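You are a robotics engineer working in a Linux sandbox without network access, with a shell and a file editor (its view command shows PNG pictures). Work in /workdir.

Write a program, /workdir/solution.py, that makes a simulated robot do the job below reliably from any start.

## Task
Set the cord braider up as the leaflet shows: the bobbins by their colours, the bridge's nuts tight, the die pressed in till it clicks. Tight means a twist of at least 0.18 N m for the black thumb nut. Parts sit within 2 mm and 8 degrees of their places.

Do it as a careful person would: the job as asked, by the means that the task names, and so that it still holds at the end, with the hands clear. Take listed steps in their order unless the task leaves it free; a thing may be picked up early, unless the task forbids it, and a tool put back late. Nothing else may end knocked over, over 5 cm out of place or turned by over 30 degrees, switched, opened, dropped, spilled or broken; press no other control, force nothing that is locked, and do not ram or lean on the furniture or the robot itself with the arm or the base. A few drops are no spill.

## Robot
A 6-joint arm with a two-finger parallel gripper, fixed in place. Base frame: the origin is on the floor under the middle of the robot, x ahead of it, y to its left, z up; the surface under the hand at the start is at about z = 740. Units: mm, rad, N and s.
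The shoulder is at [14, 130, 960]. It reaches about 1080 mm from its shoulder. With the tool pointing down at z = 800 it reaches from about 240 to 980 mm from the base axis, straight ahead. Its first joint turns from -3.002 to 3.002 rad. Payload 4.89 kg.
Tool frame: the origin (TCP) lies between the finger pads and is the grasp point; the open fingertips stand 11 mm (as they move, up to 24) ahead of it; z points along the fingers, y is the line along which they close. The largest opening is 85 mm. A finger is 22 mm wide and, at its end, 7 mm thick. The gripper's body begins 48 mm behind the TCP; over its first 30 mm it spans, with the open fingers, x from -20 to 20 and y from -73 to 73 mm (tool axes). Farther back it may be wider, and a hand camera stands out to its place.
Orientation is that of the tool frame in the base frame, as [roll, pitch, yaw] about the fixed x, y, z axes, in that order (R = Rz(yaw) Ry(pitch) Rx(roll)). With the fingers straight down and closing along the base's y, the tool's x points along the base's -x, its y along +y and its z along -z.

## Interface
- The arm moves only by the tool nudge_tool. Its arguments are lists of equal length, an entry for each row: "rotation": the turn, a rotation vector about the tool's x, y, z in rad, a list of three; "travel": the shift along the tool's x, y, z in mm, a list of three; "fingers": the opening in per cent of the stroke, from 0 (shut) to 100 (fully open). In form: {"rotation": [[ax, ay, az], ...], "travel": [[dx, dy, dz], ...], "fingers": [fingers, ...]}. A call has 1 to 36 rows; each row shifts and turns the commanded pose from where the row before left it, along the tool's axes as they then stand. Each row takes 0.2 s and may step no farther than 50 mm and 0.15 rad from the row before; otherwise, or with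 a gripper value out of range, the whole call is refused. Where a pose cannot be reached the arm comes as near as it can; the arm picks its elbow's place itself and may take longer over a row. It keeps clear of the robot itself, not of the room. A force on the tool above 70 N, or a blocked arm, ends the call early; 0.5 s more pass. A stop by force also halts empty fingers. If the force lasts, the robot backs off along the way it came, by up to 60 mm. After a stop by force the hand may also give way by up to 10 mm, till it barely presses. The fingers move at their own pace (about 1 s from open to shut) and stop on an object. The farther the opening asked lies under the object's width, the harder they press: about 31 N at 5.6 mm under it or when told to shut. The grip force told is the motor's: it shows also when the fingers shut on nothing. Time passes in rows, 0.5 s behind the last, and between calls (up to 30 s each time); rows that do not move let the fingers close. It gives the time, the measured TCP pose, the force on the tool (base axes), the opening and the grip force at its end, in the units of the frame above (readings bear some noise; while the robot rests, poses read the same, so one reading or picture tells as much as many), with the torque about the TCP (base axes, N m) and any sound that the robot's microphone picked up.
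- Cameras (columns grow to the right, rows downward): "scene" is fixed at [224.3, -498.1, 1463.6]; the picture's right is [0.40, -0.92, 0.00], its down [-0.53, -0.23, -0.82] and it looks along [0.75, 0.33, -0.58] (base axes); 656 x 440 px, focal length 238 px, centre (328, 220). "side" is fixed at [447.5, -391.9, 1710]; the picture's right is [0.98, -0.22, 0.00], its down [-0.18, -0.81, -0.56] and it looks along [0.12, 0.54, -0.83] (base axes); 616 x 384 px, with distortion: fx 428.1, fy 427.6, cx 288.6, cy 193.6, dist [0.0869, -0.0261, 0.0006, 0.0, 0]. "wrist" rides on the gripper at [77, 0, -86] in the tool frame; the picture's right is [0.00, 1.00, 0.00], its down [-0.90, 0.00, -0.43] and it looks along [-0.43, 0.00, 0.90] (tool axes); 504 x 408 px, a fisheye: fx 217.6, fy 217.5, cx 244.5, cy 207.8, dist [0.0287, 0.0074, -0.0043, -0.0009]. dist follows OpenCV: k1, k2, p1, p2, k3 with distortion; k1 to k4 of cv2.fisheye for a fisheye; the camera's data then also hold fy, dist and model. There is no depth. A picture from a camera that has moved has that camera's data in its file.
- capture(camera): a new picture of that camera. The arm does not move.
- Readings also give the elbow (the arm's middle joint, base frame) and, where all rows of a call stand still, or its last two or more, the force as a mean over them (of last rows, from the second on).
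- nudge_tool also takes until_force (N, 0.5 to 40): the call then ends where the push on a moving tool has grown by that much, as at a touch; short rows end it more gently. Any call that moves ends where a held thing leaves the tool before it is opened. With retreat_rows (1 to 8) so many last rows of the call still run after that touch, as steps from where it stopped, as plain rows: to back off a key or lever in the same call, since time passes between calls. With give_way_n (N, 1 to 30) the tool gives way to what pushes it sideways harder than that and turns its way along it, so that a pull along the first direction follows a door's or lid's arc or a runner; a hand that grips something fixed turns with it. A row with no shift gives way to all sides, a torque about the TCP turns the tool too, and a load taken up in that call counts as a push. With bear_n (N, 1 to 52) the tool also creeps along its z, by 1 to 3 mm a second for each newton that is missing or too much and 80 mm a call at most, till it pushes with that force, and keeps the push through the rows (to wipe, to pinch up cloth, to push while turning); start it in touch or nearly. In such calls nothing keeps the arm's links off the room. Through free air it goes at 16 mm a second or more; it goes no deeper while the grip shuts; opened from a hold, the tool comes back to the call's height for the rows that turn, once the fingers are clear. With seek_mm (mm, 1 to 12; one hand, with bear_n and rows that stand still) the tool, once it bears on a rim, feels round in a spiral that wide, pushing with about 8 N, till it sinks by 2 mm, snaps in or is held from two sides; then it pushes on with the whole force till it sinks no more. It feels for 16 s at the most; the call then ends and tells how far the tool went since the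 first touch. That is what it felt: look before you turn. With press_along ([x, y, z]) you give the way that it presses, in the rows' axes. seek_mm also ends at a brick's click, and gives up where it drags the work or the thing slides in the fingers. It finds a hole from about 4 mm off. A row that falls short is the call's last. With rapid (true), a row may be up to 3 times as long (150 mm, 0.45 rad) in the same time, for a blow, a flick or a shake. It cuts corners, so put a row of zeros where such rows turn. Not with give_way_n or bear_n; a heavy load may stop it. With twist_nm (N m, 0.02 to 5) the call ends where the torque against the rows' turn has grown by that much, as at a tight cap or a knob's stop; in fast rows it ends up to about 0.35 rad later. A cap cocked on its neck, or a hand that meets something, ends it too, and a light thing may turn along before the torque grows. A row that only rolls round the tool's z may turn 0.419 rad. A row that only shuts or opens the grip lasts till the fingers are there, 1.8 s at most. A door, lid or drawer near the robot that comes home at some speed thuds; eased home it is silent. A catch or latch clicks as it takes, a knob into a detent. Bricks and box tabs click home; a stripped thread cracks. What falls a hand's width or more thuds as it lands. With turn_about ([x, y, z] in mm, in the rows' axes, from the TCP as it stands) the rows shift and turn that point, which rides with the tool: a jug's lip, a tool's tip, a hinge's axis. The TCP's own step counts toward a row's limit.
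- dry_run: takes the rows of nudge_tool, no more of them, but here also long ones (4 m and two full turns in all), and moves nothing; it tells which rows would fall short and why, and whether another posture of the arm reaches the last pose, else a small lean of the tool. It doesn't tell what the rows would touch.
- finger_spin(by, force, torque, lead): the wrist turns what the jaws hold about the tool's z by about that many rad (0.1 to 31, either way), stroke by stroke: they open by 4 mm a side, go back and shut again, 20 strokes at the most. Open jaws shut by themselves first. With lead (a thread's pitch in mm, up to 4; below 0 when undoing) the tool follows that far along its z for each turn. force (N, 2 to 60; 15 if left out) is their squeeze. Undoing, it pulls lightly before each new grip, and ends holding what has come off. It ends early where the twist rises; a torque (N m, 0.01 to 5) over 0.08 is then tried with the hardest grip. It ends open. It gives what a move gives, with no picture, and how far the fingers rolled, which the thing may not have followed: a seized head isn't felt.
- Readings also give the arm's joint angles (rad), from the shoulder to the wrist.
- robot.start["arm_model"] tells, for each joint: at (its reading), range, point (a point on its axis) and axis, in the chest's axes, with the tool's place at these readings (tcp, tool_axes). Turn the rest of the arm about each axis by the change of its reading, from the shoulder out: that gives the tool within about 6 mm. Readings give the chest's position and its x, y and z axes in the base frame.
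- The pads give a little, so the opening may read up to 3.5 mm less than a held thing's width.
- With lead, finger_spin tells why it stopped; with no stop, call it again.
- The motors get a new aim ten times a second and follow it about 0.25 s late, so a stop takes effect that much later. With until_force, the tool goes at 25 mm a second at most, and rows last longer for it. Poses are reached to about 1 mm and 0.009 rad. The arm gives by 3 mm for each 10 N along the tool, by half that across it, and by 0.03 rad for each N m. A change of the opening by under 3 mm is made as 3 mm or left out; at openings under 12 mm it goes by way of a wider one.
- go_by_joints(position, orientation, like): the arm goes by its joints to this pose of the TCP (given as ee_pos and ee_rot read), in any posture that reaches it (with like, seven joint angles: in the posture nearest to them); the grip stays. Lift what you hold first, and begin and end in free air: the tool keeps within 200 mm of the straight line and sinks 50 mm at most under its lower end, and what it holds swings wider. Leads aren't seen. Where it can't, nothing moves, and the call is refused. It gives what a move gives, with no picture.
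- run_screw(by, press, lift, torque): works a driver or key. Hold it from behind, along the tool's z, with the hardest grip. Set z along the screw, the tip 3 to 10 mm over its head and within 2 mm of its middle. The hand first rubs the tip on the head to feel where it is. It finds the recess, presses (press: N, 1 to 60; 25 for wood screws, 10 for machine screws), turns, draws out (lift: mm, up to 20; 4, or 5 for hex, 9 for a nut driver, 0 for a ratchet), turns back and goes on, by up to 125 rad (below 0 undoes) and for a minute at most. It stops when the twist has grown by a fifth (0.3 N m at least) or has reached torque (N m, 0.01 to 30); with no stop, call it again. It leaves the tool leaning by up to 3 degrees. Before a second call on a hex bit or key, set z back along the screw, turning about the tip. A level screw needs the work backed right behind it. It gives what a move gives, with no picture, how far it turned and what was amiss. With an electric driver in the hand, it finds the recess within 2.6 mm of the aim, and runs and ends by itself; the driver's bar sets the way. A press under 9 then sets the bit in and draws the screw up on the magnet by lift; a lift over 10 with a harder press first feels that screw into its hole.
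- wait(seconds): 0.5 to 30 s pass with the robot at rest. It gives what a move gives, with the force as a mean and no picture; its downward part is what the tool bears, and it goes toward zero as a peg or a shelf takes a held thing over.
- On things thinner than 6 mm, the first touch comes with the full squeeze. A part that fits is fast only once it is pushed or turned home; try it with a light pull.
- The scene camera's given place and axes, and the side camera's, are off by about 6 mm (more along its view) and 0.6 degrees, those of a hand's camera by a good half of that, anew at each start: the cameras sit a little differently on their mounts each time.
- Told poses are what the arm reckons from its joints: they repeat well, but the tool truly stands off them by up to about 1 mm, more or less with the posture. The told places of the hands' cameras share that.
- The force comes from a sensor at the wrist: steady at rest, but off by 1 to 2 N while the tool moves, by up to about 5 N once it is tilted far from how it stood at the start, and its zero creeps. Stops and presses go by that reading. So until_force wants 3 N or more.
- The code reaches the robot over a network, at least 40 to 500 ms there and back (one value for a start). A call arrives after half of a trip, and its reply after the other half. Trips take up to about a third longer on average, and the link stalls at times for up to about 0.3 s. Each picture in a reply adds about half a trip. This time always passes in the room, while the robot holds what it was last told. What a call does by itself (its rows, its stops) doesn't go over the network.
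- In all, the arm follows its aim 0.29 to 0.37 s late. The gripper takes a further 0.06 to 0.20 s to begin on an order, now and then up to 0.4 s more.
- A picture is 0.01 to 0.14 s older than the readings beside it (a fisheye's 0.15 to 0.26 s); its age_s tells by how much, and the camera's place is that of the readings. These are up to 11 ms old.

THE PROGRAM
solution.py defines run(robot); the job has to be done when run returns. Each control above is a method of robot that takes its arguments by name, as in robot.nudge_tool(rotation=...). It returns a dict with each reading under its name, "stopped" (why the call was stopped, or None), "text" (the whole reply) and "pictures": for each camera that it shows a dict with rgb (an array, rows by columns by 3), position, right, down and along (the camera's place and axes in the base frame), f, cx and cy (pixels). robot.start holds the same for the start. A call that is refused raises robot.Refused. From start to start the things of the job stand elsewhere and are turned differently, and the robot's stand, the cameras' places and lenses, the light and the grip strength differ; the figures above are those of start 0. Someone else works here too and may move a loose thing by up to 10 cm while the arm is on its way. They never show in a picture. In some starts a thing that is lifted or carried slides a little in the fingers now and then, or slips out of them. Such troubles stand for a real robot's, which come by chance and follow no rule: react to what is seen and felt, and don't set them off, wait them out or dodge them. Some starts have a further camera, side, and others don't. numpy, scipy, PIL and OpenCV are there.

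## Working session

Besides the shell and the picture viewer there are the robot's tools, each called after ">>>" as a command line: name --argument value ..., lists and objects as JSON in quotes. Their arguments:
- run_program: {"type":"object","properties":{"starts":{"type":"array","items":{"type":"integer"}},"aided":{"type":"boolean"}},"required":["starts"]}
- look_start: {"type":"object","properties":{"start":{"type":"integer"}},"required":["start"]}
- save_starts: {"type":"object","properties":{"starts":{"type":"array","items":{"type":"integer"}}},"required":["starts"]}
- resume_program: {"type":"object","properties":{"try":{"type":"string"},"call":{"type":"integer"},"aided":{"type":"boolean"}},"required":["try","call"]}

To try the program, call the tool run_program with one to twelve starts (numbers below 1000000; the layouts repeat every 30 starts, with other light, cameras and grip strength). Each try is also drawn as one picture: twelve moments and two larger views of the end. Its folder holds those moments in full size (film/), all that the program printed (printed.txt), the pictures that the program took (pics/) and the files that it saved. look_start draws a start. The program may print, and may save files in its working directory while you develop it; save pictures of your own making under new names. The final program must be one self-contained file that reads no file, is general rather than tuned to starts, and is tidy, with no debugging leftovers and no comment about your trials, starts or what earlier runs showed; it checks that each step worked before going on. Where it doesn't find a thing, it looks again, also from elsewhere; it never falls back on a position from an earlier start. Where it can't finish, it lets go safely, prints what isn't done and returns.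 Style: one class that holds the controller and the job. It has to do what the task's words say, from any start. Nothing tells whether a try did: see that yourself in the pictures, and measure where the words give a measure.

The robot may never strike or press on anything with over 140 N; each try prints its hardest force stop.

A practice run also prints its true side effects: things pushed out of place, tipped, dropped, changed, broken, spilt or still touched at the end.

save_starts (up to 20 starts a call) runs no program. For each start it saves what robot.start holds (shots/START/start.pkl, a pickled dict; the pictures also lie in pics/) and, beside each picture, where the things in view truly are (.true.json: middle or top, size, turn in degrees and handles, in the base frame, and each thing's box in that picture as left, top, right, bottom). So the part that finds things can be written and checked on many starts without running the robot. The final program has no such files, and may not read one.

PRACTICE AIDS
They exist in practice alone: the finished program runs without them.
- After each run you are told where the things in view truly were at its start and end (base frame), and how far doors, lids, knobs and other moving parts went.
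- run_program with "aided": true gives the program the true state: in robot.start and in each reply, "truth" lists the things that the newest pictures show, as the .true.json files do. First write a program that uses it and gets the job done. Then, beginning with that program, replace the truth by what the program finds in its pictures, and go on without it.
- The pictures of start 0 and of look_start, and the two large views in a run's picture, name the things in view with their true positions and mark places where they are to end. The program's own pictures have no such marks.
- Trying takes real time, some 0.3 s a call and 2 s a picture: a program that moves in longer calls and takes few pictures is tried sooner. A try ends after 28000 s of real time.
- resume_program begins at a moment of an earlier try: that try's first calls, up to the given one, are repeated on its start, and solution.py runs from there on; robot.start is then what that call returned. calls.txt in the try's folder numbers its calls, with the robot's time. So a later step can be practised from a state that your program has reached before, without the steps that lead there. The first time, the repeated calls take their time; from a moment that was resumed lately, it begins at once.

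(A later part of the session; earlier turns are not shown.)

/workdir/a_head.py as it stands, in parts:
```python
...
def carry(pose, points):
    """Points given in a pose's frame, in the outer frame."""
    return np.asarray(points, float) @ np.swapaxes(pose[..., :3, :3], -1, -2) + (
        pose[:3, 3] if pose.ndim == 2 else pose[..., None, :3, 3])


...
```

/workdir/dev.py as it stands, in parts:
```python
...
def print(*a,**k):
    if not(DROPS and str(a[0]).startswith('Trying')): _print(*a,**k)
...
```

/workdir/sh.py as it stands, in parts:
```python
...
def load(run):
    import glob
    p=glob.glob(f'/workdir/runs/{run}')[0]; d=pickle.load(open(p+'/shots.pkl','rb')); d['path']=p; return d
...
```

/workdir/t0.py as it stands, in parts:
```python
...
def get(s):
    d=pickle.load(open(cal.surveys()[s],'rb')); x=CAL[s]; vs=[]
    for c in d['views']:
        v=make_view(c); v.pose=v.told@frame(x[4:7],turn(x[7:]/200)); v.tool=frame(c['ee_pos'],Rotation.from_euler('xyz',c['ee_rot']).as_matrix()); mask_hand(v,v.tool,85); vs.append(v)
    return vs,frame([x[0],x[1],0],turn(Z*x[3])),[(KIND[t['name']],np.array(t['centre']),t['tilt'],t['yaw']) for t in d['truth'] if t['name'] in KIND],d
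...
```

```bash
cd /workdir && cat > t36.py <<'E'
from sh import *
import glob
n=0
for f in sorted(glob.glob('runs/*/shots.pkl')):
    run=f.split('/')[1]
    try: d=load(run)
    except Exception: continue
    if not d['shots'] or not d['shots'][0].get('truth'): continue
    n+=1; seen={}; out=[]
    for s in d['shots']:
        for t in s['truth'] or []:
            key=(t['name'],t['yaw'],t['tilt'],t['centre'][2]); c=np.array(t['centre'])
            if key in seen and 15<np.linalg.norm(seen[key][0]-c)<110 and c[2]<790:
                twins=sum((u['name'],u['yaw'],u['tilt'],u['centre'][2])==key for u in s['truth'])
                if twins==1:
                    inv=np.linalg.inv(d['bench']); out.append(f"{t['name']} T{t['tilt']} z{c[2]:.0f} {carry(inv,seen[key][0])[:2].round()}->{carry(inv,c)[:2].round()} d{np.linalg.norm(seen[key][0]-c):.0f} r{np.linalg.norm(seen[key][0][:2]-(60,0)):.0f}->{np.linalg.norm(c[:2]-(60,0)):.0f} calls {seen[key][1]}-{s['n']}")
            seen[key]=(c,s['n'])
    print(run,d['shots'][-1]['n'],out or '')
print(n)
E
python t36.py
```

```text
018_start0 550 ['pinion spindle T0 z775 [  -5. -435.]->[  -5. -380.] d55 r723->701 calls 18-21', 'pinion spindle T0 z775 [  -5. -435.]->[  -5. -380.] d55 r723->701 calls 109-118', 'brass bush T0 z754 [-115. -435.]->[-115. -380.] d55 r625->600 calls 118-144', 'pinion spindle T0 z775 [  -5. -435.]->[  -5. -380.] d55 r723->701 calls 225-236', 'pinion spindle T0 z775 [  -5. -435.]->[  -5. -380.] d55 r723->701 calls 266-275', 'brass bush T0 z754 [-115. -435.]->[-115. -380.] d55 r625->600 calls 275-281', 'pinion spindle T0 z775 [  -5. -435.]->[  -5. -380.] d55 r723->701 calls 340-357', 'pinion spindle T0 z775 [  -5. -435.]->[  -5. -380.] d55 r723->701 calls 378-385', 'pinion spindle T0 z775 [  -5. -435.]->[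  -5. -380.] d55 r723->701 calls 395-403', 'pinion spindle T0 z775 [  -5. -435.]->[  -5. -380.] d55 r723->701 calls 485-491']
018_start14 459 ['pinion spindle T0 z775 [  -5. -435.]->[  -5. -380.] d55 r825->800 calls 18-21', 'lemon bobbin T0 z768 [-170.  301.]->[-248.  317.] d80 r649->593 calls 208-216', 'pinion spindle T0 z775 [  -5. -435.]->[  -5. -380.] d55 r825->800 calls 204-225', 'pinion spindle T0 z775 [  -5. -435.]->[  -5. -380.] d55 r825->800 calls 231-242', 'pinion spindle T0 z775 [  -5. -435.]->[  -5. -380.] d55 r825->800 calls 254-262', 'brass bush T0 z754 [-116. -435.]->[-116. -380.] d55 r731->702 calls 272-280', 'pinion spindle T0 z775 [  -5. -435.]->[  -5. -380.] d55 r825->800 calls 331-337', 'brass bush T0 z754 [-116. -435.]->[-116. -380.] d55 r731->702 calls 355-381']
018_start24 419 ['pinion spindle T0 z775 [  -5. -434.]->[  -5. -379.] d55 r740->729 calls 18-21', 'pinion spindle T0 z775 [  -5. -434.]->[  -5. -379.] d55 r740->729 calls 64-76', 'pinion spindle T0 z775 [  -5. -434.]->[  -5. -379.] d55 r740->729 calls 161-170', 'brass bush T0 z754 [-116. -434.]->[-116. -379.] d55 r633->621 calls 170-195', 'pinion spindle T0 z775 [  -5. -434.]->[  -5. -379.] d55 r740->729 calls 201-210', 'brass bush T0 z754 [-116. -434.]->[-116. -379.] d55 r633->621 calls 210-235', 'pinion spindle T0 z775 [  -5. -434.]->[  -5. -379.] d55 r740->729 calls 241-250', 'brass bush T0 z754 [-116. -434.]->[-116. -379.] d55 r633->621 calls 250-275', 'pinion spindle T0 z775 [  -5. -434.]->[  -5. -379.] d55 r740->729 calls 281-290', 'brass bush T0 z754 [-116. -434.]->[-116. -379.] d55 r633->621 calls 290-315', 'pinion spindle T0 z775 [  -5. -434.]->[  -5. -379.] d55 r740->729 calls 321-330', 'brass bush T0 z754 [-116. -434.]->[-116. -379.] d55 r633->621 calls 330-355', 'pinion spindle T0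 z775 [  -5. -434.]->[  -5. -379.] d55 r740->729 calls 361-370', 'brass bush T0 z754 [-116. -434.]->[-116. -379.] d55 r633->621 calls 370-395', 'pinion spindle T0 z775 [  -5. -434.]->[  -5. -379.] d55 r740->729 calls 401-410']
018_start4 387 ['pinion spindle T0 z775 [  -4. -437.]->[  -5. -382.] d54 r676->656 calls 18-21', 'brass bush T0 z754 [-115. -437.]->[-115. -381.] d55 r576->553 calls 216-223', 'pinion spindle T0 z775 [  -4. -437.]->[  -5. -382.] d54 r676->656 calls 271-277']
020_start0 374 ['pinion spindle T0 z775 [  -6. -435.]->[  -6. -380.] d55 r723->701 calls 18-21', 'pinion spindle T0 z775 [  -6. -435.]->[  -6. -380.] d55 r723->701 calls 52-63', 'pinion spindle T0 z775 [  -6. -435.]->[  -6. -380.] d55 r723->701 calls 219-226', 'pinion spindle T0 z775 [  -6. -435.]->[  -6. -380.] d55 r723->701 calls 246-253', 'pinion spindle T0 z775 [  -6. -435.]->[  -6. -380.] d55 r723->701 calls 313-321']
020_start16 409 ['pinion spindle T0 z775 [  -2. -434.]->[  -2. -379.] d55 r790->766 calls 18-21', 'brass bush T0 z754 [-112. -435.]->[-112. -380.] d55 r694->667 calls 216-219', 'brass bush T0 z754 [-112. -435.]->[-112. -380.] d55 r694->667 calls 279-286', 'brass bush T0 z754 [-112. -435.]->[-112. -380.] d55 r694->667 calls 311-345', 'pinion spindle T0 z775 [  -2. -434.]->[  -2. -379.] d55 r790->766 calls 369-375']
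020_start23 320 ['pinion spindle T0 z775 [  -4. -435.]->[  -4. -380.] d55 r702->676 calls 18-21', 'pinion spindle T0 z775 [  -4. -435.]->[  -4. -380.] d55 r702->676 calls 137-165', 'pinion spindle T0 z775 [  -4. -435.]->[  -4. -380.] d55 r702->676 calls 186-194', 'pinion spindle T0 z775 [  -4. -435.]->[  -4. -380.] d55 r702->676 calls 205-208', 'brass bush T0 z754 [-114. -435.]->[-114. -380.] d55 r610->580 calls 208-211', 'pinion spindle T0 z775 [  -4. -435.]->[  -4. -380.] d55 r702->676 calls 215-222', 'pinion spindle T0 z775 [  -4. -435.]->[  -4. -380.] d55 r702->676 calls 294-302']
020_start28 539 ['pinion spindle T0 z775 [  -4. -435.]->[  -4. -380.] d55 r797->780 calls 18-21', 'pinion spindle T0 z775 [  -4. -435.]->[  -4. -380.] d55 r797->780 calls 133-145', 'pinion spindle T0 z775 [  -4. -435.]->[  -4. -380.] d55 r797->780 calls 188-208', 'pinion spindle T0 z775 [  -4. -435.]->[  -4. -380.] d55 r797->780 calls 214-235', 'pinion spindle T0 z775 [  -4. -435.]->[  -4. -380.] d55 r797->780 calls 241-262', 'pinion spindle T0 z775 [  -4. -435.]->[  -4. -380.] d55 r797->780 calls 268-290', 'pinion spindle T0 z775 [  -4. -435.]->[  -4. -380.] d55 r797->780 calls 296-307', 'pinion spindle T0 z775 [  -4. -435.]->[  -4. -380.] d55 r797->780 calls 386-390', 'pinion spindle T0 z775 [  -4. -435.]->[  -4. -380.] d55 r797->780 calls 419-427', 'pinion spindle T0 z775 [  -4. -435.]->[  -4. -380.] d55 r797->780 calls 451-458', 'pinion spindle T0 z775 [  -4. -435.]->[  -4. -380.] d55 r797->780 calls 504-510']
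020_start4 706 ['pinion spindle T0 z775 [  -4. -437.]->[  -5. -382.] d54 r676->656 calls 18-21', 'brass bush T0 z754 [-114. -437.]->[-114. -382.] d55 r576->553 calls 226-233', 'black thumb nut T0 z747 [ -33. -297.]->[ -98. -297.] d65 r606->542 calls 233-246', 'pinion spindle T0 z775 [  -4. -437.]->[  -5. -382.] d54 r676->656 calls 252-264', 'pinion spindle T0 z775 [  -4. -437.]->[  -5. -382.] d54 r676->656 calls 270-273', 'pinion spindle T0 z775 [  -4. -437.]->[  -5. -382.] d54 r676->656 calls 279-283', 'brass bush T0 z754 [-114. -437.]->[-114. -382.] d55 r576->553 calls 283-305', 'pinion spindle T0 z775 [  -4. -437.]->[  -5. -382.] d54 r676->656 calls 308-364', 'pinion spindle T0 z775 [  -4. -437.]->[  -5. -382.] d54 r676->656 calls 370-391', 'pinion spindle T0 z775 [  -4. -437.]->[  -5. -382.] d54 r676->656 calls 397-400', 'pinion spindle T0 z775 [  -4. -437.]->[  -5. -382.] d54 r676->656 calls 430-451', 'pinion spindle T0 z775 [  -4. -437.]->[  -5. -382.] d54 r676->656 calls 457-478', 'pinion spindle T0 z775 [  -4. -437.]->[  -5. -382.] d54 r676->656 calls 484-505', 'pinion spindle T0 z775 [  -4. -437.]->[  -5. -382.] d54 r676->656 calls 511-514', 'pinion spindle T0 z775 [  -4. -437.]->[  -5. -382.] d54 r676->656 calls 544-547', 'pinion spindle T0 z775 [  -4. -437.]->[  -5. -382.] d54 r676->656 calls 577-580', 'pinion spindle T0 z775 [  -4. -437.]->[  -5. -382.] d54 r676->656 calls 610-631', 'pinion spindle T0 z775 [  -4. -437.]->[  -5. -382.] d54 r676->656 calls 637-640', 'pinion spindle T0 z775 [  -4. -437.]->[  -5. -382.] d54 r676->656 calls 670-691']
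022_start12 404 ['pinion spindle T0 z775 [  -5. -434.]->[  -5. -379.] d55 r722->703 calls 18-21', 'pinion spindle T0 z775 [  -5. -434.]->[  -5. -379.] d55 r722->703 calls 262-270', 'brass bush T0 z754 [-114. -435.]->[-114. -380.] d55 r621->600 calls 287-291', 'pinion spindle T0 z775 [  -5. -434.]->[  -5. -379.] d55 r722->703 calls 291-298', 'pinion spindle T0 z775 [  -5. -434.]->[  -5. -379.] d55 r722->703 calls 361-369']
022_start19 688 ['pinion spindle T0 z775 [  -5. -435.]->[  -5. -380.] d55 r835->812 calls 18-21', 'pinion spindle T0 z775 [  -5. -435.]->[  -5. -380.] d55 r835->812 calls 175-205', 'pinion spindle T0 z775 [  -5. -435.]->[  -5. -380.] d55 r835->812 calls 211-241', 'pinion spindle T0 z775 [  -5. -435.]->[  -5. -380.] d55 r835->812 calls 247-277', 'pinion spindle T0 z775 [  -5. -435.]->[  -5. -380.] d55 r835->812 calls 283-313', 'pinion spindle T0 z775 [  -5. -435.]->[  -5. -380.] d55 r835->812 calls 319-349', 'pinion spindle T0 z775 [  -5. -435.]->[  -5. -380.] d55 r835->812 calls 355-385', 'pinion spindle T0 z775 [  -5. -435.]->[  -5. -380.] d55 r835->812 calls 391-421', 'pinion spindle T0 z775 [  -5. -435.]->[  -5. -380.] d55 r835->812 calls 427-457', 'pinion spindle T0 z775 [  -5. -435.]->[  -5. -380.] d55 r835->812 calls 463-493', 'pinion spindle T0 z775 [  -5. -435.]->[  -5. -380.] d55 r835->812 calls 499-529', 'pinion spindle T0 z775 [  -5. -435.]->[  -5. -380.] d55 r835->812 calls 535-565', 'pinion spindle T0 z775 [  -5. -435.]->[  -5. -380.] d55 r835->812 calls 571-599', 'pinion spindle T0 z775 [  -5. -435.]->[  -5. -380.] d55 r835->812 calls 605-634', 'pinion spindle T0 z775 [  -5. -435.]->[  -5. -380.] d55 r835->812 calls 640-669']
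022_start22 400 ['pinion spindle T0 z775 [  -5. -434.]->[  -4. -379.] d54 r833->814 calls 18-21', 'pinion spindle T0 z775 [  -5. -434.]->[  -4. -379.] d54 r833->814 calls 201-209', 'pinion spindle T0 z775 [  -5. -434.]->[  -4. -379.] d54 r833->814 calls 230-237', 'brass bush T0 z754 [-114. -434.]->[-115. -379.] d54 r733->711 calls 263-270', 'pinion spindle T0 z775 [  -5. -434.]->[  -4. -379.] d54 r833->814 calls 270-278', 'brass bush T0 z754 [-114. -434.]->[-115. -379.] d54 r733->711 calls 281-284', 'pinion spindle T0 z775 [  -5. -434.]->[  -4. -379.] d54 r833->814 calls 326-334', 'brass bush T0 z754 [-114. -434.]->[-115. -379.] d54 r733->711 calls 337-340']
022_start24 293 ['pinion spindle T0 z775 [  -5. -434.]->[  -5. -379.] d55 r740->729 calls 18-21', 'pinion spindle T0 z775 [  -5. -434.]->[  -5. -379.] d55 r740->729 calls 177-184', 'pinion spindle T0 z775 [  -5. -434.]->[  -5. -379.] d55 r740->729 calls 204-212', 'brass bush T0 z754 [-116. -434.]->[-116. -379.] d55 r633->621 calls 231-235', 'pinion spindle T0 z775 [  -5. -434.]->[  -5. -379.] d55 r740->729 calls 266-274']
022_start27 350 ['pinion spindle T0 z775 [  -5. -435.]->[  -5. -379.] d55 r642->630 calls 18-21', 'brass bush T0 z754 [-114. -435.]->[-115. -380.] d54 r538->523 calls 175-223', 'pinion spindle T0 z775 [  -5. -435.]->[  -5. -379.] d55 r642->630 calls 223-230', 'pinion spindle T0 z775 [  -5. -435.]->[  -5. -379.] d55 r642->630 calls 258-265', 'pinion spindle T0 z775 [  -5. -435.]->[  -5. -379.] d55 r642->630 calls 319-326']
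022_start28 449 ['pinion spindle T0 z775 [  -4. -435.]->[  -4. -380.] d55 r797->780 calls 18-21', 'navy bobbin T0 z768 [233. 189.]->[263. 278.] d94 r1056->1117 calls 136-145', 'pinion spindle T0 z775 [  -4. -435.]->[  -4. -380.] d55 r797->780 calls 160-172', 'pinion spindle T0 z775 [  -4. -435.]->[  -4. -380.] d55 r797->780 calls 197-209', 'pinion spindle T0 z775 [  -4. -435.]->[  -4. -380.] d55 r797->780 calls 215-227', 'pinion spindle T0 z775 [  -4. -435.]->[  -4. -380.] d55 r797->780 calls 233-245', 'pinion spindle T0 z775 [  -4. -435.]->[  -4. -380.] d55 r797->780 calls 251-263', 'pinion spindle T0 z775 [  -4. -435.]->[  -4. -380.] d55 r797->780 calls 269-281', 'pinion spindle T0 z775 [  -4. -435.]->[  -4. -380.] d55 r797->780 calls 287-299', 'pinion spindle T0 z775 [  -4. -435.]->[  -4. -380.] d55 r797->780 calls 305-317', 'pinion spindle T0 z775 [  -4. -435.]->[  -4. -380.] d55 r797->780 calls 323-335', 'pinion spindle T0 z775 [  -4. -435.]->[  -4. -380.] d55 r797->780 calls 341-353', 'pinion spindle T0 z775 [  -4. -435.]->[  -4. -380.] d55 r797->780 calls 359-371', 'pinion spindle T0 z775 [  -4. -435.]->[  -4. -380.] d55 r797->780 calls 377-389', 'pinion spindle T0 z775 [  -4. -435.]->[  -4. -380.] d55 r797->780 calls 395-407', 'pinion spindle T0 z775 [  -4. -435.]->[  -4. -380.] d55 r797->780 calls 413-425', 'pinion spindle T0 z775 [  -4. -435.]->[  -4. -380.] d55 r797->780 calls 431-443']
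022_start4 303 ['pinion spindle T0 z775 [  -4. -437.]->[  -5. -382.] d54 r676->656 calls 18-21', 'brass bush T0 z754 [-114. -437.]->[-114. -382.] d55 r576->553 calls 211-219', 'pinion spindle T0 z775 [  -4. -437.]->[  -5. -382.] d54 r676->656 calls 278-285']
022_start8 357 ['pinion spindle T0 z775 [  -4. -434.]->[  -4. -379.] d55 r750->732 calls 18-21', 'pinion spindle T0 z775 [  -4. -434.]->[  -4. -379.] d55 r750->732 calls 178-185', 'pinion spindle T0 z775 [  -4. -434.]->[  -4. -379.] d55 r750->732 calls 215-222', 'pinion spindle T0 z775 [  -4. -434.]->[  -4. -379.] d55 r750->732 calls 308-316']
026_start32 453 ['pinion spindle T0 z775 [  -5. -434.]->[  -5. -379.] d55 r847->826 calls 18-21', 'brass bush T0 z754 [-115. -435.]->[-115. -379.] d55 r748->724 calls 234-248', 'pinion spindle T0 z775 [  -5. -434.]->[  -5. -379.] d55 r847->826 calls 248-256', 'pinion spindle T0 z775 [  -5. -434.]->[  -5. -379.] d55 r847->826 calls 285-293', 'brass bush T0 z754 [-115. -435.]->[-115. -379.] d55 r748->724 calls 303-324', 'pinion spindle T0 z775 [  -5. -434.]->[  -5. -379.] d55 r847->826 calls 327-330', 'brass bush T0 z754 [-115. -435.]->[-115. -379.] d55 r748->724 calls 340-348', 'pinion spindle T0 z775 [  -5. -434.]->[  -5. -379.] d55 r847->826 calls 410-418']
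026_start35 390 ['pinion spindle T0 z775 [  -5. -436.]->[  -5. -380.] d55 r642->630 calls 18-21', 'pinion spindle T0 z775 [  -5. -436.]->[  -5. -380.] d55 r642->630 calls 155-167', 'pinion spindle T0 z775 [  -5. -436.]->[  -5. -380.] d55 r642->630 calls 202-229', 'brass bush T0 z754 [-114. -435.]->[-115. -381.] d54 r538->523 calls 303-310', 'brass bush T0 z754 [-115. -490.]->[-115. -381.] d109 r557->523 calls 333-355', 'pinion spindle T0 z775 [  -5. -436.]->[  -5. -380.] d55 r642->630 calls 365-373']
026_start39 341 ['pinion spindle T0 z775 [  -4. -434.]->[  -4. -379.] d55 r797->780 calls 18-21', 'pinion spindle T0 z775 [  -4. -434.]->[  -4. -379.] d55 r797->780 calls 227-235', 'pinion spindle T0 z775 [  -4. -434.]->[  -4. -379.] d55 r797->780 calls 245-248', 'brass bush T0 z754 [-114. -434.]->[-114. -379.] d55 r694->675 calls 251-255', 'pinion spindle T0 z775 [  -4. -434.]->[  -4. -379.] d55 r797->780 calls 255-262', 'pinion spindle T0 z775 [  -4. -434.]->[  -4. -379.] d55 r797->780 calls 317-324']
026_start45 306 ['pinion spindle T0 z775 [  -6. -434.]->[  -6. -379.] d55 r705->690 calls 18-21', 'pinion spindle T0 z775 [  -6. -434.]->[  -6. -379.] d55 r705->690 calls 191-198', 'brass bush T0 z754 [-115. -434.]->[-116. -379.] d54 r601->583 calls 213-216', 'pinion spindle T0 z775 [  -6. -434.]->[  -6. -379.] d55 r705->690 calls 216-220', 'brass bush T0 z754 [-115. -434.]->[-116. -379.] d54 r601->583 calls 220-227', 'pinion spindle T0 z775 [  -6. -434.]->[  -6. -379.] d55 r705->690 calls 282-289']
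026_start46 358 ['pinion spindle T0 z775 [  -5. -435.]->[  -5. -380.] d55 r790->766 calls 18-21', 'brass bush T0 z754 [-115. -435.]->[-115. -380.] d55 r694->667 calls 243-250', 'brass bush T0 z754 [-115. -435.]->[-115. -380.] d55 r694->667 calls 276-297', 'pinion spindle T0 z775 [  -5. -435.]->[  -5. -380.] d55 r790->766 calls 314-322']
026_start49 446 ['pinion spindle T0 z775 [  -4. -434.]->[  -4. -379.] d55 r835->812 calls 18-21', 'pinion spindle T0 z775 [  -4. -434.]->[  -4. -379.] d55 r835->812 calls 333-341', 'pinion spindle T0 z775 [  -4. -434.]->[  -4. -379.] d55 r835->812 calls 361-368', 'pinion spindle T0 z775 [  -4. -434.]->[  -4. -379.] d55 r835->812 calls 422-429']
< truncated lines 24-44 >
...4 r667->646 calls 214-229', 'pinion spindle T0 z775 [  -5. -435.]->[  -5. -380.] d55 r769->751 calls 232-235', 'pinion spindle T0 z775 [  -5. -435.]->[  -5. -380.] d55 r769->751 calls 241-250', 'brass bush T0 z754 [-115. -435.]->[-115. -380.] d54 r667->646 calls 250-265', 'pinion spindle T0 z775 [  -5. -435.]->[  -5. -380.] d55 r769->751 calls 268-271', 'pinion spindle T0 z775 [  -5. -435.]->[  -5. -380.] d55 r769->751 calls 277-286', 'brass bush T0 z754 [-115. -435.]->[-115. -380.] d54 r667->646 calls 286-301', 'pinion spindle T0 z775 [  -5. -435.]->[  -5. -380.] d55 r769->751 calls 304-307', 'pinion spindle T0 z775 [  -5. -435.]->[  -5. -380.] d55 r769->751 calls 313-322']
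037_start47 298 ['pinion spindle T0 z775 [  -5. -435.]->[  -5. -380.] d55 r769->751 calls 19-22', 'pinion spindle T0 z775 [  -5. -435.]->[  -5. -380.] d55 r769->751 calls 119-141', 'pinion spindle T0 z775 [  -5. -435.]->[  -5. -380.] d55 r769->751 calls 147-150', 'pinion spindle T0 z775 [  -5. -435.]->[  -5. -380.] d55 r769->751 calls 157-169', 'brass bush T0 z754 [-115. -435.]->[-115. -380.] d54 r667->646 calls 153-172', 'pinion spindle T0 z775 [  -5. -435.]->[  -5. -380.] d55 r769->751 calls 175-178', 'brass bush T0 z754 [-115. -435.]->[-115. -380.] d54 r667->646 calls 184-200', 'pinion spindle T0 z775 [  -5. -435.]->[  -5. -380.] d55 r769->751 calls 203-206', 'pinion spindle T0 z775 [  -5. -435.]->[  -5. -380.] d55 r769->751 calls 213-225', 'brass bush T0 z754 [-115. -435.]->[-115. -380.] d54 r667->646 calls 209-228', 'pinion spindle T0 z775 [  -5. -435.]->[  -5. -380.] d55 r769->751 calls 231-234', 'pinion spindle T0 z775 [  -5. -435.]->[  -5. -380.] d55 r769->751 calls 241-253', 'brass bush T0 z754 [-115. -435.]->[-115. -380.] d54 r667->646 calls 237-256', 'pinion spindle T0 z775 [  -5. -435.]->[  -5. -380.] d55 r769->751 calls 259-262', 'pinion spindle T0 z775 [  -5. -435.]->[  -5. -380.] d55 r769->751 calls 269-282', 'brass bush T0 z754 [-115. -435.]->[-115. -380.] d54 r667->646 calls 265-285', 'pinion spindle T0 z775 [  -5. -435.]->[  -5. -380.] d55 r769->751 calls 288-291']
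040_start47 319 ['pinion spindle T0 z775 [  -5. -435.]->[  -5. -380.] d55 r769->751 calls 18-22', 'pinion spindle T0 z775 [  -5. -435.]->[  -5. -380.] d55 r769->751 calls 111-115', 'pinion spindle T0 z775 [  -5. -435.]->[  -5. -380.] d55 r769->751 calls 197-201', 'pinion spindle T0 z775 [  -5. -435.]->[  -5. -380.] d55 r769->751 calls 231-238', 'brass bush T0 z754 [-115. -435.]->[-115. -380.] d54 r667->646 calls 224-238']
041_start27 147 ['pinion spindle T0 z775 [  -6. -435.]->[  -6. -379.] d55 r642->630 calls 18-21', 'pinion spindle T0 z775 [  -6. -435.]->[  -6. -379.] d55 r642->630 calls 28-40']
041_start4 147 ['pinion spindle T0 z775 [  -4. -437.]->[  -5. -382.] d54 r676->656 calls 18-21']
041_start8 38 ['pinion spindle T0 z775 [  -4. -434.]->[  -4. -379.] d55 r750->732 calls 18-21']
042_start142 388 ['pinion spindle T0 z775 [  -6. -435.]->[  -5. -380.] d54 r833->814 calls 18-21', 'navy bobbin T0 z768 [129. 352.]->[153. 296.] d61 r1020->1017 calls 112-122', 'pinion spindle T0 z775 [  -6. -435.]->[  -5. -380.] d54 r833->814 calls 137-140', 'pinion spindle T0 z775 [  -6. -435.]->[  -5. -380.] d54 r833->814 calls 217-230', 'pinion spindle T0 z775 [  -6. -435.]->[  -5. -380.] d54 r833->814 calls 244-252', 'pinion spindle T0 z775 [  -6. -435.]->[  -5. -380.] d54 r833->814 calls 278-285', 'pinion spindle T0 z775 [  -6. -435.]->[  -5. -380.] d54 r833->814 calls 342-350']
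042_start143 336 ['pinion spindle T0 z775 [  -6. -436.]->[  -6. -381.] d55 r702->676 calls 18-21', 'pinion spindle T0 z775 [  -6. -436.]->[  -6. -381.] d55 r702->676 calls 141-168', 'pinion spindle T0 z775 [  -6. -436.]->[  -6. -381.] d55 r702->676 calls 189-201', 'pinion spindle T0 z775 [  -6. -436.]->[  -6. -381.] d55 r702->676 calls 205-208', 'brass bush T0 z754 [-116. -435.]->[-116. -380.] d55 r610->580 calls 208-211', 'pinion spindle T0 z775 [  -6. -436.]->[  -6. -381.] d55 r702->676 calls 215-223', 'pinion spindle T0 z775 [  -6. -436.]->[  -6. -381.] d55 r702->676 calls 307-315']
042_start144 298 ['pinion spindle T0 z775 [  -4. -435.]->[  -4. -380.] d55 r740->729 calls 18-21', 'pinion spindle T0 z775 [  -4. -435.]->[  -4. -380.] d55 r740->729 calls 177-189', 'pinion spindle T0 z775 [  -4. -435.]->[  -4. -380.] d55 r740->729 calls 203-210', 'pinion spindle T0 z775 [  -4. -435.]->[  -4. -380.] d55 r740->729 calls 269-277']
042_start145 359 ['pinion spindle T0 z775 [  -4. -435.]->[  -5. -380.] d54 r742->720 calls 18-21', 'pinion spindle T0 z775 [  -4. -435.]->[  -5. -380.] d54 r742->720 calls 127-130', 'pinion spindle T0 z775 [  -4. -435.]->[  -5. -380.] d54 r742->720 calls 215-228', 'pinion spindle T0 z775 [  -4. -435.]->[  -5. -380.] d54 r742->720 calls 242-249', 'pinion spindle T0 z775 [  -4. -435.]->[  -5. -380.] d54 r742->720 calls 311-319']
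042_start146 329 ['pinion spindle T0 z775 [  -5. -435.]->[  -5. -380.] d55 r723->701 calls 18-21', 'pinion spindle T0 z775 [  -5. -435.]->[  -5. -380.] d55 r723->701 calls 160-188', 'pinion spindle T0 z775 [  -5. -435.]->[  -5. -380.] d55 r723->701 calls 208-220', 'brass bush T0 z754 [-115. -435.]->[-115. -380.] d55 r625->600 calls 235-243', 'pinion spindle T0 z775 [  -5. -435.]->[  -5. -380.] d55 r723->701 calls 268-292', 'pinion spindle T0 z775 [  -5. -435.]->[  -5. -380.] d55 r723->701 calls 298-302']
042_start147 342 ['pinion spindle T0 z775 [  -5. -435.]->[  -5. -379.] d55 r642->630 calls 18-21', 'brass bush T0 z754 [-114. -434.]->[-115. -380.] d54 r538->523 calls 177-224', 'pinion spindle T0 z775 [  -5. -435.]->[  -5. -379.] d55 r642->630 calls 224-236', 'pinion spindle T0 z775 [  -5. -435.]->[  -5. -379.] d55 r642->630 calls 250-258', 'pinion spindle T0 z775 [  -5. -435.]->[  -5. -379.] d55 r642->630 calls 314-322']
042_start148 403 ['pinion spindle T0 z775 [  -5. -434.]->[  -5. -379.] d55 r797->780 calls 18-21', 'pinion spindle T0 z775 [  -5. -434.]->[  -5. -379.] d55 r797->780 calls 80-83', 'pinion spindle T0 z775 [  -5. -434.]->[  -5. -379.] d55 r797->780 calls 234-245', 'pinion spindle T0 z775 [  -5. -434.]->[  -5. -379.] d55 r797->780 calls 259-266', 'pinion spindle T0 z775 [  -5. -434.]->[  -5. -379.] d55 r797->780 calls 292-298', 'pinion spindle T0 z775 [  -5. -434.]->[  -5. -379.] d55 r797->780 calls 356-364']
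042_start149 299 ['pinion spindle T0 z775 [  -6. -434.]->[  -6. -379.] d55 r642->630 calls 18-21', 'pinion spindle T0 z775 [  -6. -434.]->[  -6. -379.] d55 r642->630 calls 178-189', 'brass bush T0 z754 [-115. -434.]->[-115. -379.] d54 r538->523 calls 204-212', 'pinion spindle T0 z775 [  -6. -434.]->[  -6. -379.] d55 r642->630 calls 270-278']
042_start158 372 ['pinion spindle T0 z775 [  -5. -435.]->[  -5. -380.] d55 r750->732 calls 18-21', 'pinion spindle T0 z775 [  -5. -435.]->[  -5. -380.] d55 r750->732 calls 202-214', 'pinion spindle T0 z775 [  -5. -435.]->[  -5. -380.] d55 r750->732 calls 228-236', 'pinion spindle T0 z775 [  -5. -435.]->[  -5. -380.] d55 r750->732 calls 325-333']
042_start159 341 ['pinion spindle T0 z775 [  -3. -434.]->[  -3. -379.] d55 r797->780 calls 18-21', 'pinion spindle T0 z775 [  -3. -434.]->[  -3. -379.] d55 r797->780 calls 217-230', 'brass bush T0 z754 [-113. -435.]->[-113. -380.] d55 r694->675 calls 240-244', 'pinion spindle T0 z775 [  -3. -434.]->[  -3. -379.] d55 r797->780 calls 244-252', 'pinion spindle T0 z775 [  -3. -434.]->[  -3. -379.] d55 r797->780 calls 310-317']
042_start167 356 ['pinion spindle T0 z775 [  -5. -436.]->[  -5. -381.] d55 r769->751 calls 18-21', 'pinion spindle T0 z775 [  -5. -436.]->[  -5. -381.] d55 r769->751 calls 208-220', 'brass bush T0 z754 [-114. -436.]->[-115. -381.] d54 r667->646 calls 235-243', 'pinion spindle T0 z775 [  -5. -436.]->[  -5. -381.] d55 r769->751 calls 275-283', 'pinion spindle T0 z775 [  -5. -436.]->[  -5. -381.] d55 r769->751 calls 327-335']
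042_start178 421 ['pinion spindle T0 z775 [  -4. -434.]->[  -4. -379.] d55 r797->780 calls 18-21', 'pinion spindle T0 z775 [  -4. -434.]->[  -4. -379.] d55 r797->780 calls 81-84', 'pinion spindle T0 z775 [  -4. -434.]->[  -4. -379.] d55 r797->780 calls 90-99', 'brass bush T0 z754 [-114. -434.]->[-114. -379.] d55 r694->675 calls 99-103', 'pinion spindle T0 z775 [  -4. -434.]->[  -4. -379.] d55 r797->780 calls 254-266', 'pinion spindle T0 z775 [  -4. -434.]->[  -4. -379.] d55 r797->780 calls 280-287', 'pinion spindle T0 z775 [  -4. -434.]->[  -4. -379.] d55 r797->780 calls 312-319', 'pinion spindle T0 z775 [  -4. -434.]->[  -4. -379.] d55 r797->780 calls 375-383']
043_start145 376 ['pinion spindle T0 z775 [  -4. -435.]->[  -5. -381.] d54 r742->720 calls 18-21', 'pinion spindle T0 z775 [  -4. -435.]->[  -5. -381.] d54 r742->720 calls 164-167', 'pinion spindle T0 z775 [  -4. -435.]->[  -5. -381.] d54 r742->720 calls 173-182', 'brass bush T0 z754 [-115. -435.]->[-115. -380.] d55 r644->619 calls 182-233', 'pinion spindle T0 z775 [  -4. -435.]->[  -5. -381.] d54 r742->720 calls 233-245', 'pinion spindle T0 z775 [  -4. -435.]->[  -5. -381.] d54 r742->720 calls 259-266', 'pinion spindle T0 z775 [  -4. -435.]->[  -5. -381.] d54 r742->720 calls 330-338']
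043_start148 384 ['pinion spindle T0 z775 [  -5. -435.]->[  -5. -380.] d55 r797->780 calls 18-21', 'pinion spindle T0 z775 [  -5. -435.]->[  -5. -380.] d55 r797->780 calls 215-227', 'pinion spindle T0 z775 [  -5. -435.]->[  -5. -380.] d55 r797->780 calls 241-248', 'pinion spindle T0 z775 [  -5. -435.]->[  -5. -380.] d55 r797->780 calls 274-280', 'pinion spindle T0 z775 [  -5. -435.]->[  -5. -380.] d55 r797->780 calls 337-345']
043_start150 321 ['pinion spindle T0 z775 [  -5. -434.]->[  -5. -379.] d55 r723->701 calls 18-21', 'pinion spindle T0 z775 [  -5. -434.]->[  -5. -379.] d55 r723->701 calls 177-188', 'pinion spindle T0 z775 [  -5. -434.]->[  -5. -379.] d55 r723->701 calls 202-209', 'pinion spindle T0 z775 [  -5. -434.]->[  -5. -379.] d55 r723->701 calls 275-283']
043_start151 340 ['pinion spindle T0 z775 [  -4. -435.]->[  -4. -380.] d55 r722->703 calls 18-21', 'pinion spindle T0 z775 [  -4. -435.]->[  -4. -380.] d55 r722->703 calls 137-177', 'pinion spindle T0 z775 [  -4. -435.]->[  -4. -380.] d55 r722->703 calls 197-209', 'pinion spindle T0 z775 [  -4. -435.]->[  -4. -380.] d55 r722->703 calls 229-237', 'pinion spindle T0 z775 [  -4. -435.]->[  -4. -380.] d55 r722->703 calls 312-319']
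043_start152 322 ['pinion spindle T0 z775 [  -5. -434.]->[  -5. -379.] d55 r847->826 calls 18-21', 'navy bobbin T0 z768 [197. 259.]->[286. 240.] d92 r1031->1110 calls 132-141', 'pinion spindle T0 z775 [  -5. -434.]->[  -5. -379.] d55 r847->826 calls 156-159', 'pinion spindle T0 z775 [  -5. -434.]->[  -5. -379.] d55 r847->826 calls 199-202', 'pinion spindle T0 z775 [  -5. -434.]->[  -5. -379.] d55 r847->826 calls 208-217', 'brass bush T0 z754 [-115. -434.]->[-115. -379.] d55 r748->724 calls 217-232', 'pinion spindle T0 z775 [  -5. -434.]->[  -5. -379.] d55 r847->826 calls 235-247', 'pinion spindle T0 z775 [  -5. -434.]->[  -5. -379.] d55 r847->826 calls 253-256', 'pinion spindle T0 z775 [  -5. -434.]->[  -5. -379.] d55 r847->826 calls 277-280', 'pinion spindle T0 z775 [  -5. -434.]->[  -5. -379.] d55 r847->826 calls 286-295', 'brass bush T0 z754 [-115. -434.]->[-115. -379.] d55 r748->724 calls 295-310', 'pinion spindle T0 z775 [  -5. -434.]->[  -5. -379.] d55 r847->826 calls 313-316']
043_start153 395 ['pinion spindle T0 z775 [  -4. -435.]->[  -4. -380.] d55 r769->751 calls 18-21', 'pinion spindle T0 z775 [  -4. -435.]->[  -4. -380.] d55 r769->751 calls 127-130', 'pinion spindle T0 z775 [  -4. -435.]->[  -4. -380.] d55 r769->751 calls 199-226', 'pinion spindle T0 z775 [  -4. -435.]->[  -4. -380.] d55 r769->751 calls 247-259', 'brass bush T0 z754 [-113. -434.]->[-114. -380.] d54 r667->646 calls 273-280', 'brass bush T0 z754 [-113. -434.]->[-114. -380.] d54 r667->646 calls 309-332', 'pinion spindle T0 z775 [  -4. -435.]->[  -4. -380.] d55 r769->751 calls 349-357']
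043_start154 300 ['pinion spindle T0 z775 [  -5. -434.]->[  -5. -379.] d54 r676->656 calls 18-21', 'pinion spindle T0 z775 [  -5. -434.]->[  -5. -379.] d54 r676->656 calls 178-195', 'brass bush T0 z754 [-115. -434.]->[-115. -379.] d55 r576->553 calls 205-213', 'pinion spindle T0 z775 [  -5. -434.]->[  -5. -379.] d54 r676->656 calls 272-279']
043_start155 391 ['pinion spindle T0 z775 [  -6. -434.]->[  -6. -379.] d55 r642->630 calls 18-21', 'pinion spindle T0 z775 [  -6. -434.]->[  -6. -379.] d55 r642->630 calls 115-118', 'pinion spindle T0 z775 [  -6. -434.]->[  -6. -379.] d55 r642->630 calls 124-133', 'brass bush T0 z754 [-115. -434.]->[-115. -380.] d54 r538->523 calls 296-304', 'brass bush T0 z754 [-115. -489.]->[-115. -380.] d109 r557->523 calls 328-352', 'pinion spindle T0 z775 [  -6. -434.]->[  -6. -379.] d55 r642->630 calls 362-370']
043_start156 384 ['pinion spindle T0 z775 [  -5. -435.]->[  -5. -380.] d55 r686->671 calls 18-21', 'brass bush T0 z754 [-115. -436.]->[-115. -381.] d55 r582->565 calls 220-228', 'brass bush T0 z754 [-115. -436.]->[-115. -381.] d55 r582->565 calls 238-246', 'brass bush T0 z754 [-115. -436.]->[-115. -381.] d55 r582->565 calls 271-295', 'pinion spindle T0 z775 [  -5. -435.]->[  -5. -380.] d55 r686->671 calls 312-320', 'brass bush T0 z754 [-115. -436.]->[-115. -381.] d55 r582->565 calls 337-345']
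043_start157 424 ['pinion spindle T0 z775 [  -5. -434.]->[  -5. -379.] d55 r765->740 calls 18-21', 'scarlet bobbin T0 z768 [ 19. 336.]->[-18. 332.] d37 r803->769 calls 47-53', 'pinion spindle T0 z775 [  -5. -434.]->[  -5. -379.] d55 r765->740 calls 68-71', 'pinion spindle T0 z775 [  -5. -434.]->[  -5. -379.] d55 r765->740 calls 122-125', 'pinion spindle T0 z775 [  -5. -434.]->[  -5. -379.] d55 r765->740 calls 280-292', 'pinion spindle T0 z775 [  -5. -434.]->[  -5. -379.] d55 r765->740 calls 314-329', 'brass bush T0 z754 [-115. -434.]->[-115. -379.] d55 r670->641 calls 332-335', 'pinion spindle T0 z775 [  -5. -434.]->[  -5. -379.] d55 r765->740 calls 335-339', 'pinion spindle T0 z775 [  -5. -434.]->[  -5. -379.] d55 r765->740 calls 378-386', 'pinion spindle T0 z775 [  -5. -434.]->[  -5. -379.] d55 r765->740 calls 392-396']
043_start160 338 ['pinion spindle T0 z775 [  -4. -436.]->[  -4. -381.] d55 r723->701 calls 18-21', 'pinion spindle T0 z775 [  -4. -436.]->[  -4. -381.] d55 r723->701 calls 190-204', 'brass bush T0 z754 [-114. -436.]->[-114. -381.] d55 r625->600 calls 218-225', 'pinion spindle T0 z775 [  -4. -436.]->[  -4. -381.] d55 r723->701 calls 308-316']
043_start161 306 ['pinion spindle T0 z775 [  -5. -435.]->[  -5. -380.] d55 r787->767 calls 18-21', 'pinion spindle T0 z775 [  -5. -435.]->[  -5. -380.] d55 r787->767 calls 186-197', 'pinion spindle T0 z775 [  -5. -435.]->[  -5. -380.] d55 r787->767 calls 201-204', 'brass bush T0 z754 [-115. -435.]->[-115. -380.] d55 r688->664 calls 204-207', 'pinion spindle T0 z775 [  -5. -435.]->[  -5. -380.] d55 r787->767 calls 211-219', 'pinion spindle T0 z775 [  -5. -435.]->[  -5. -380.] d55 r787->767 calls 277-284']
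73
```

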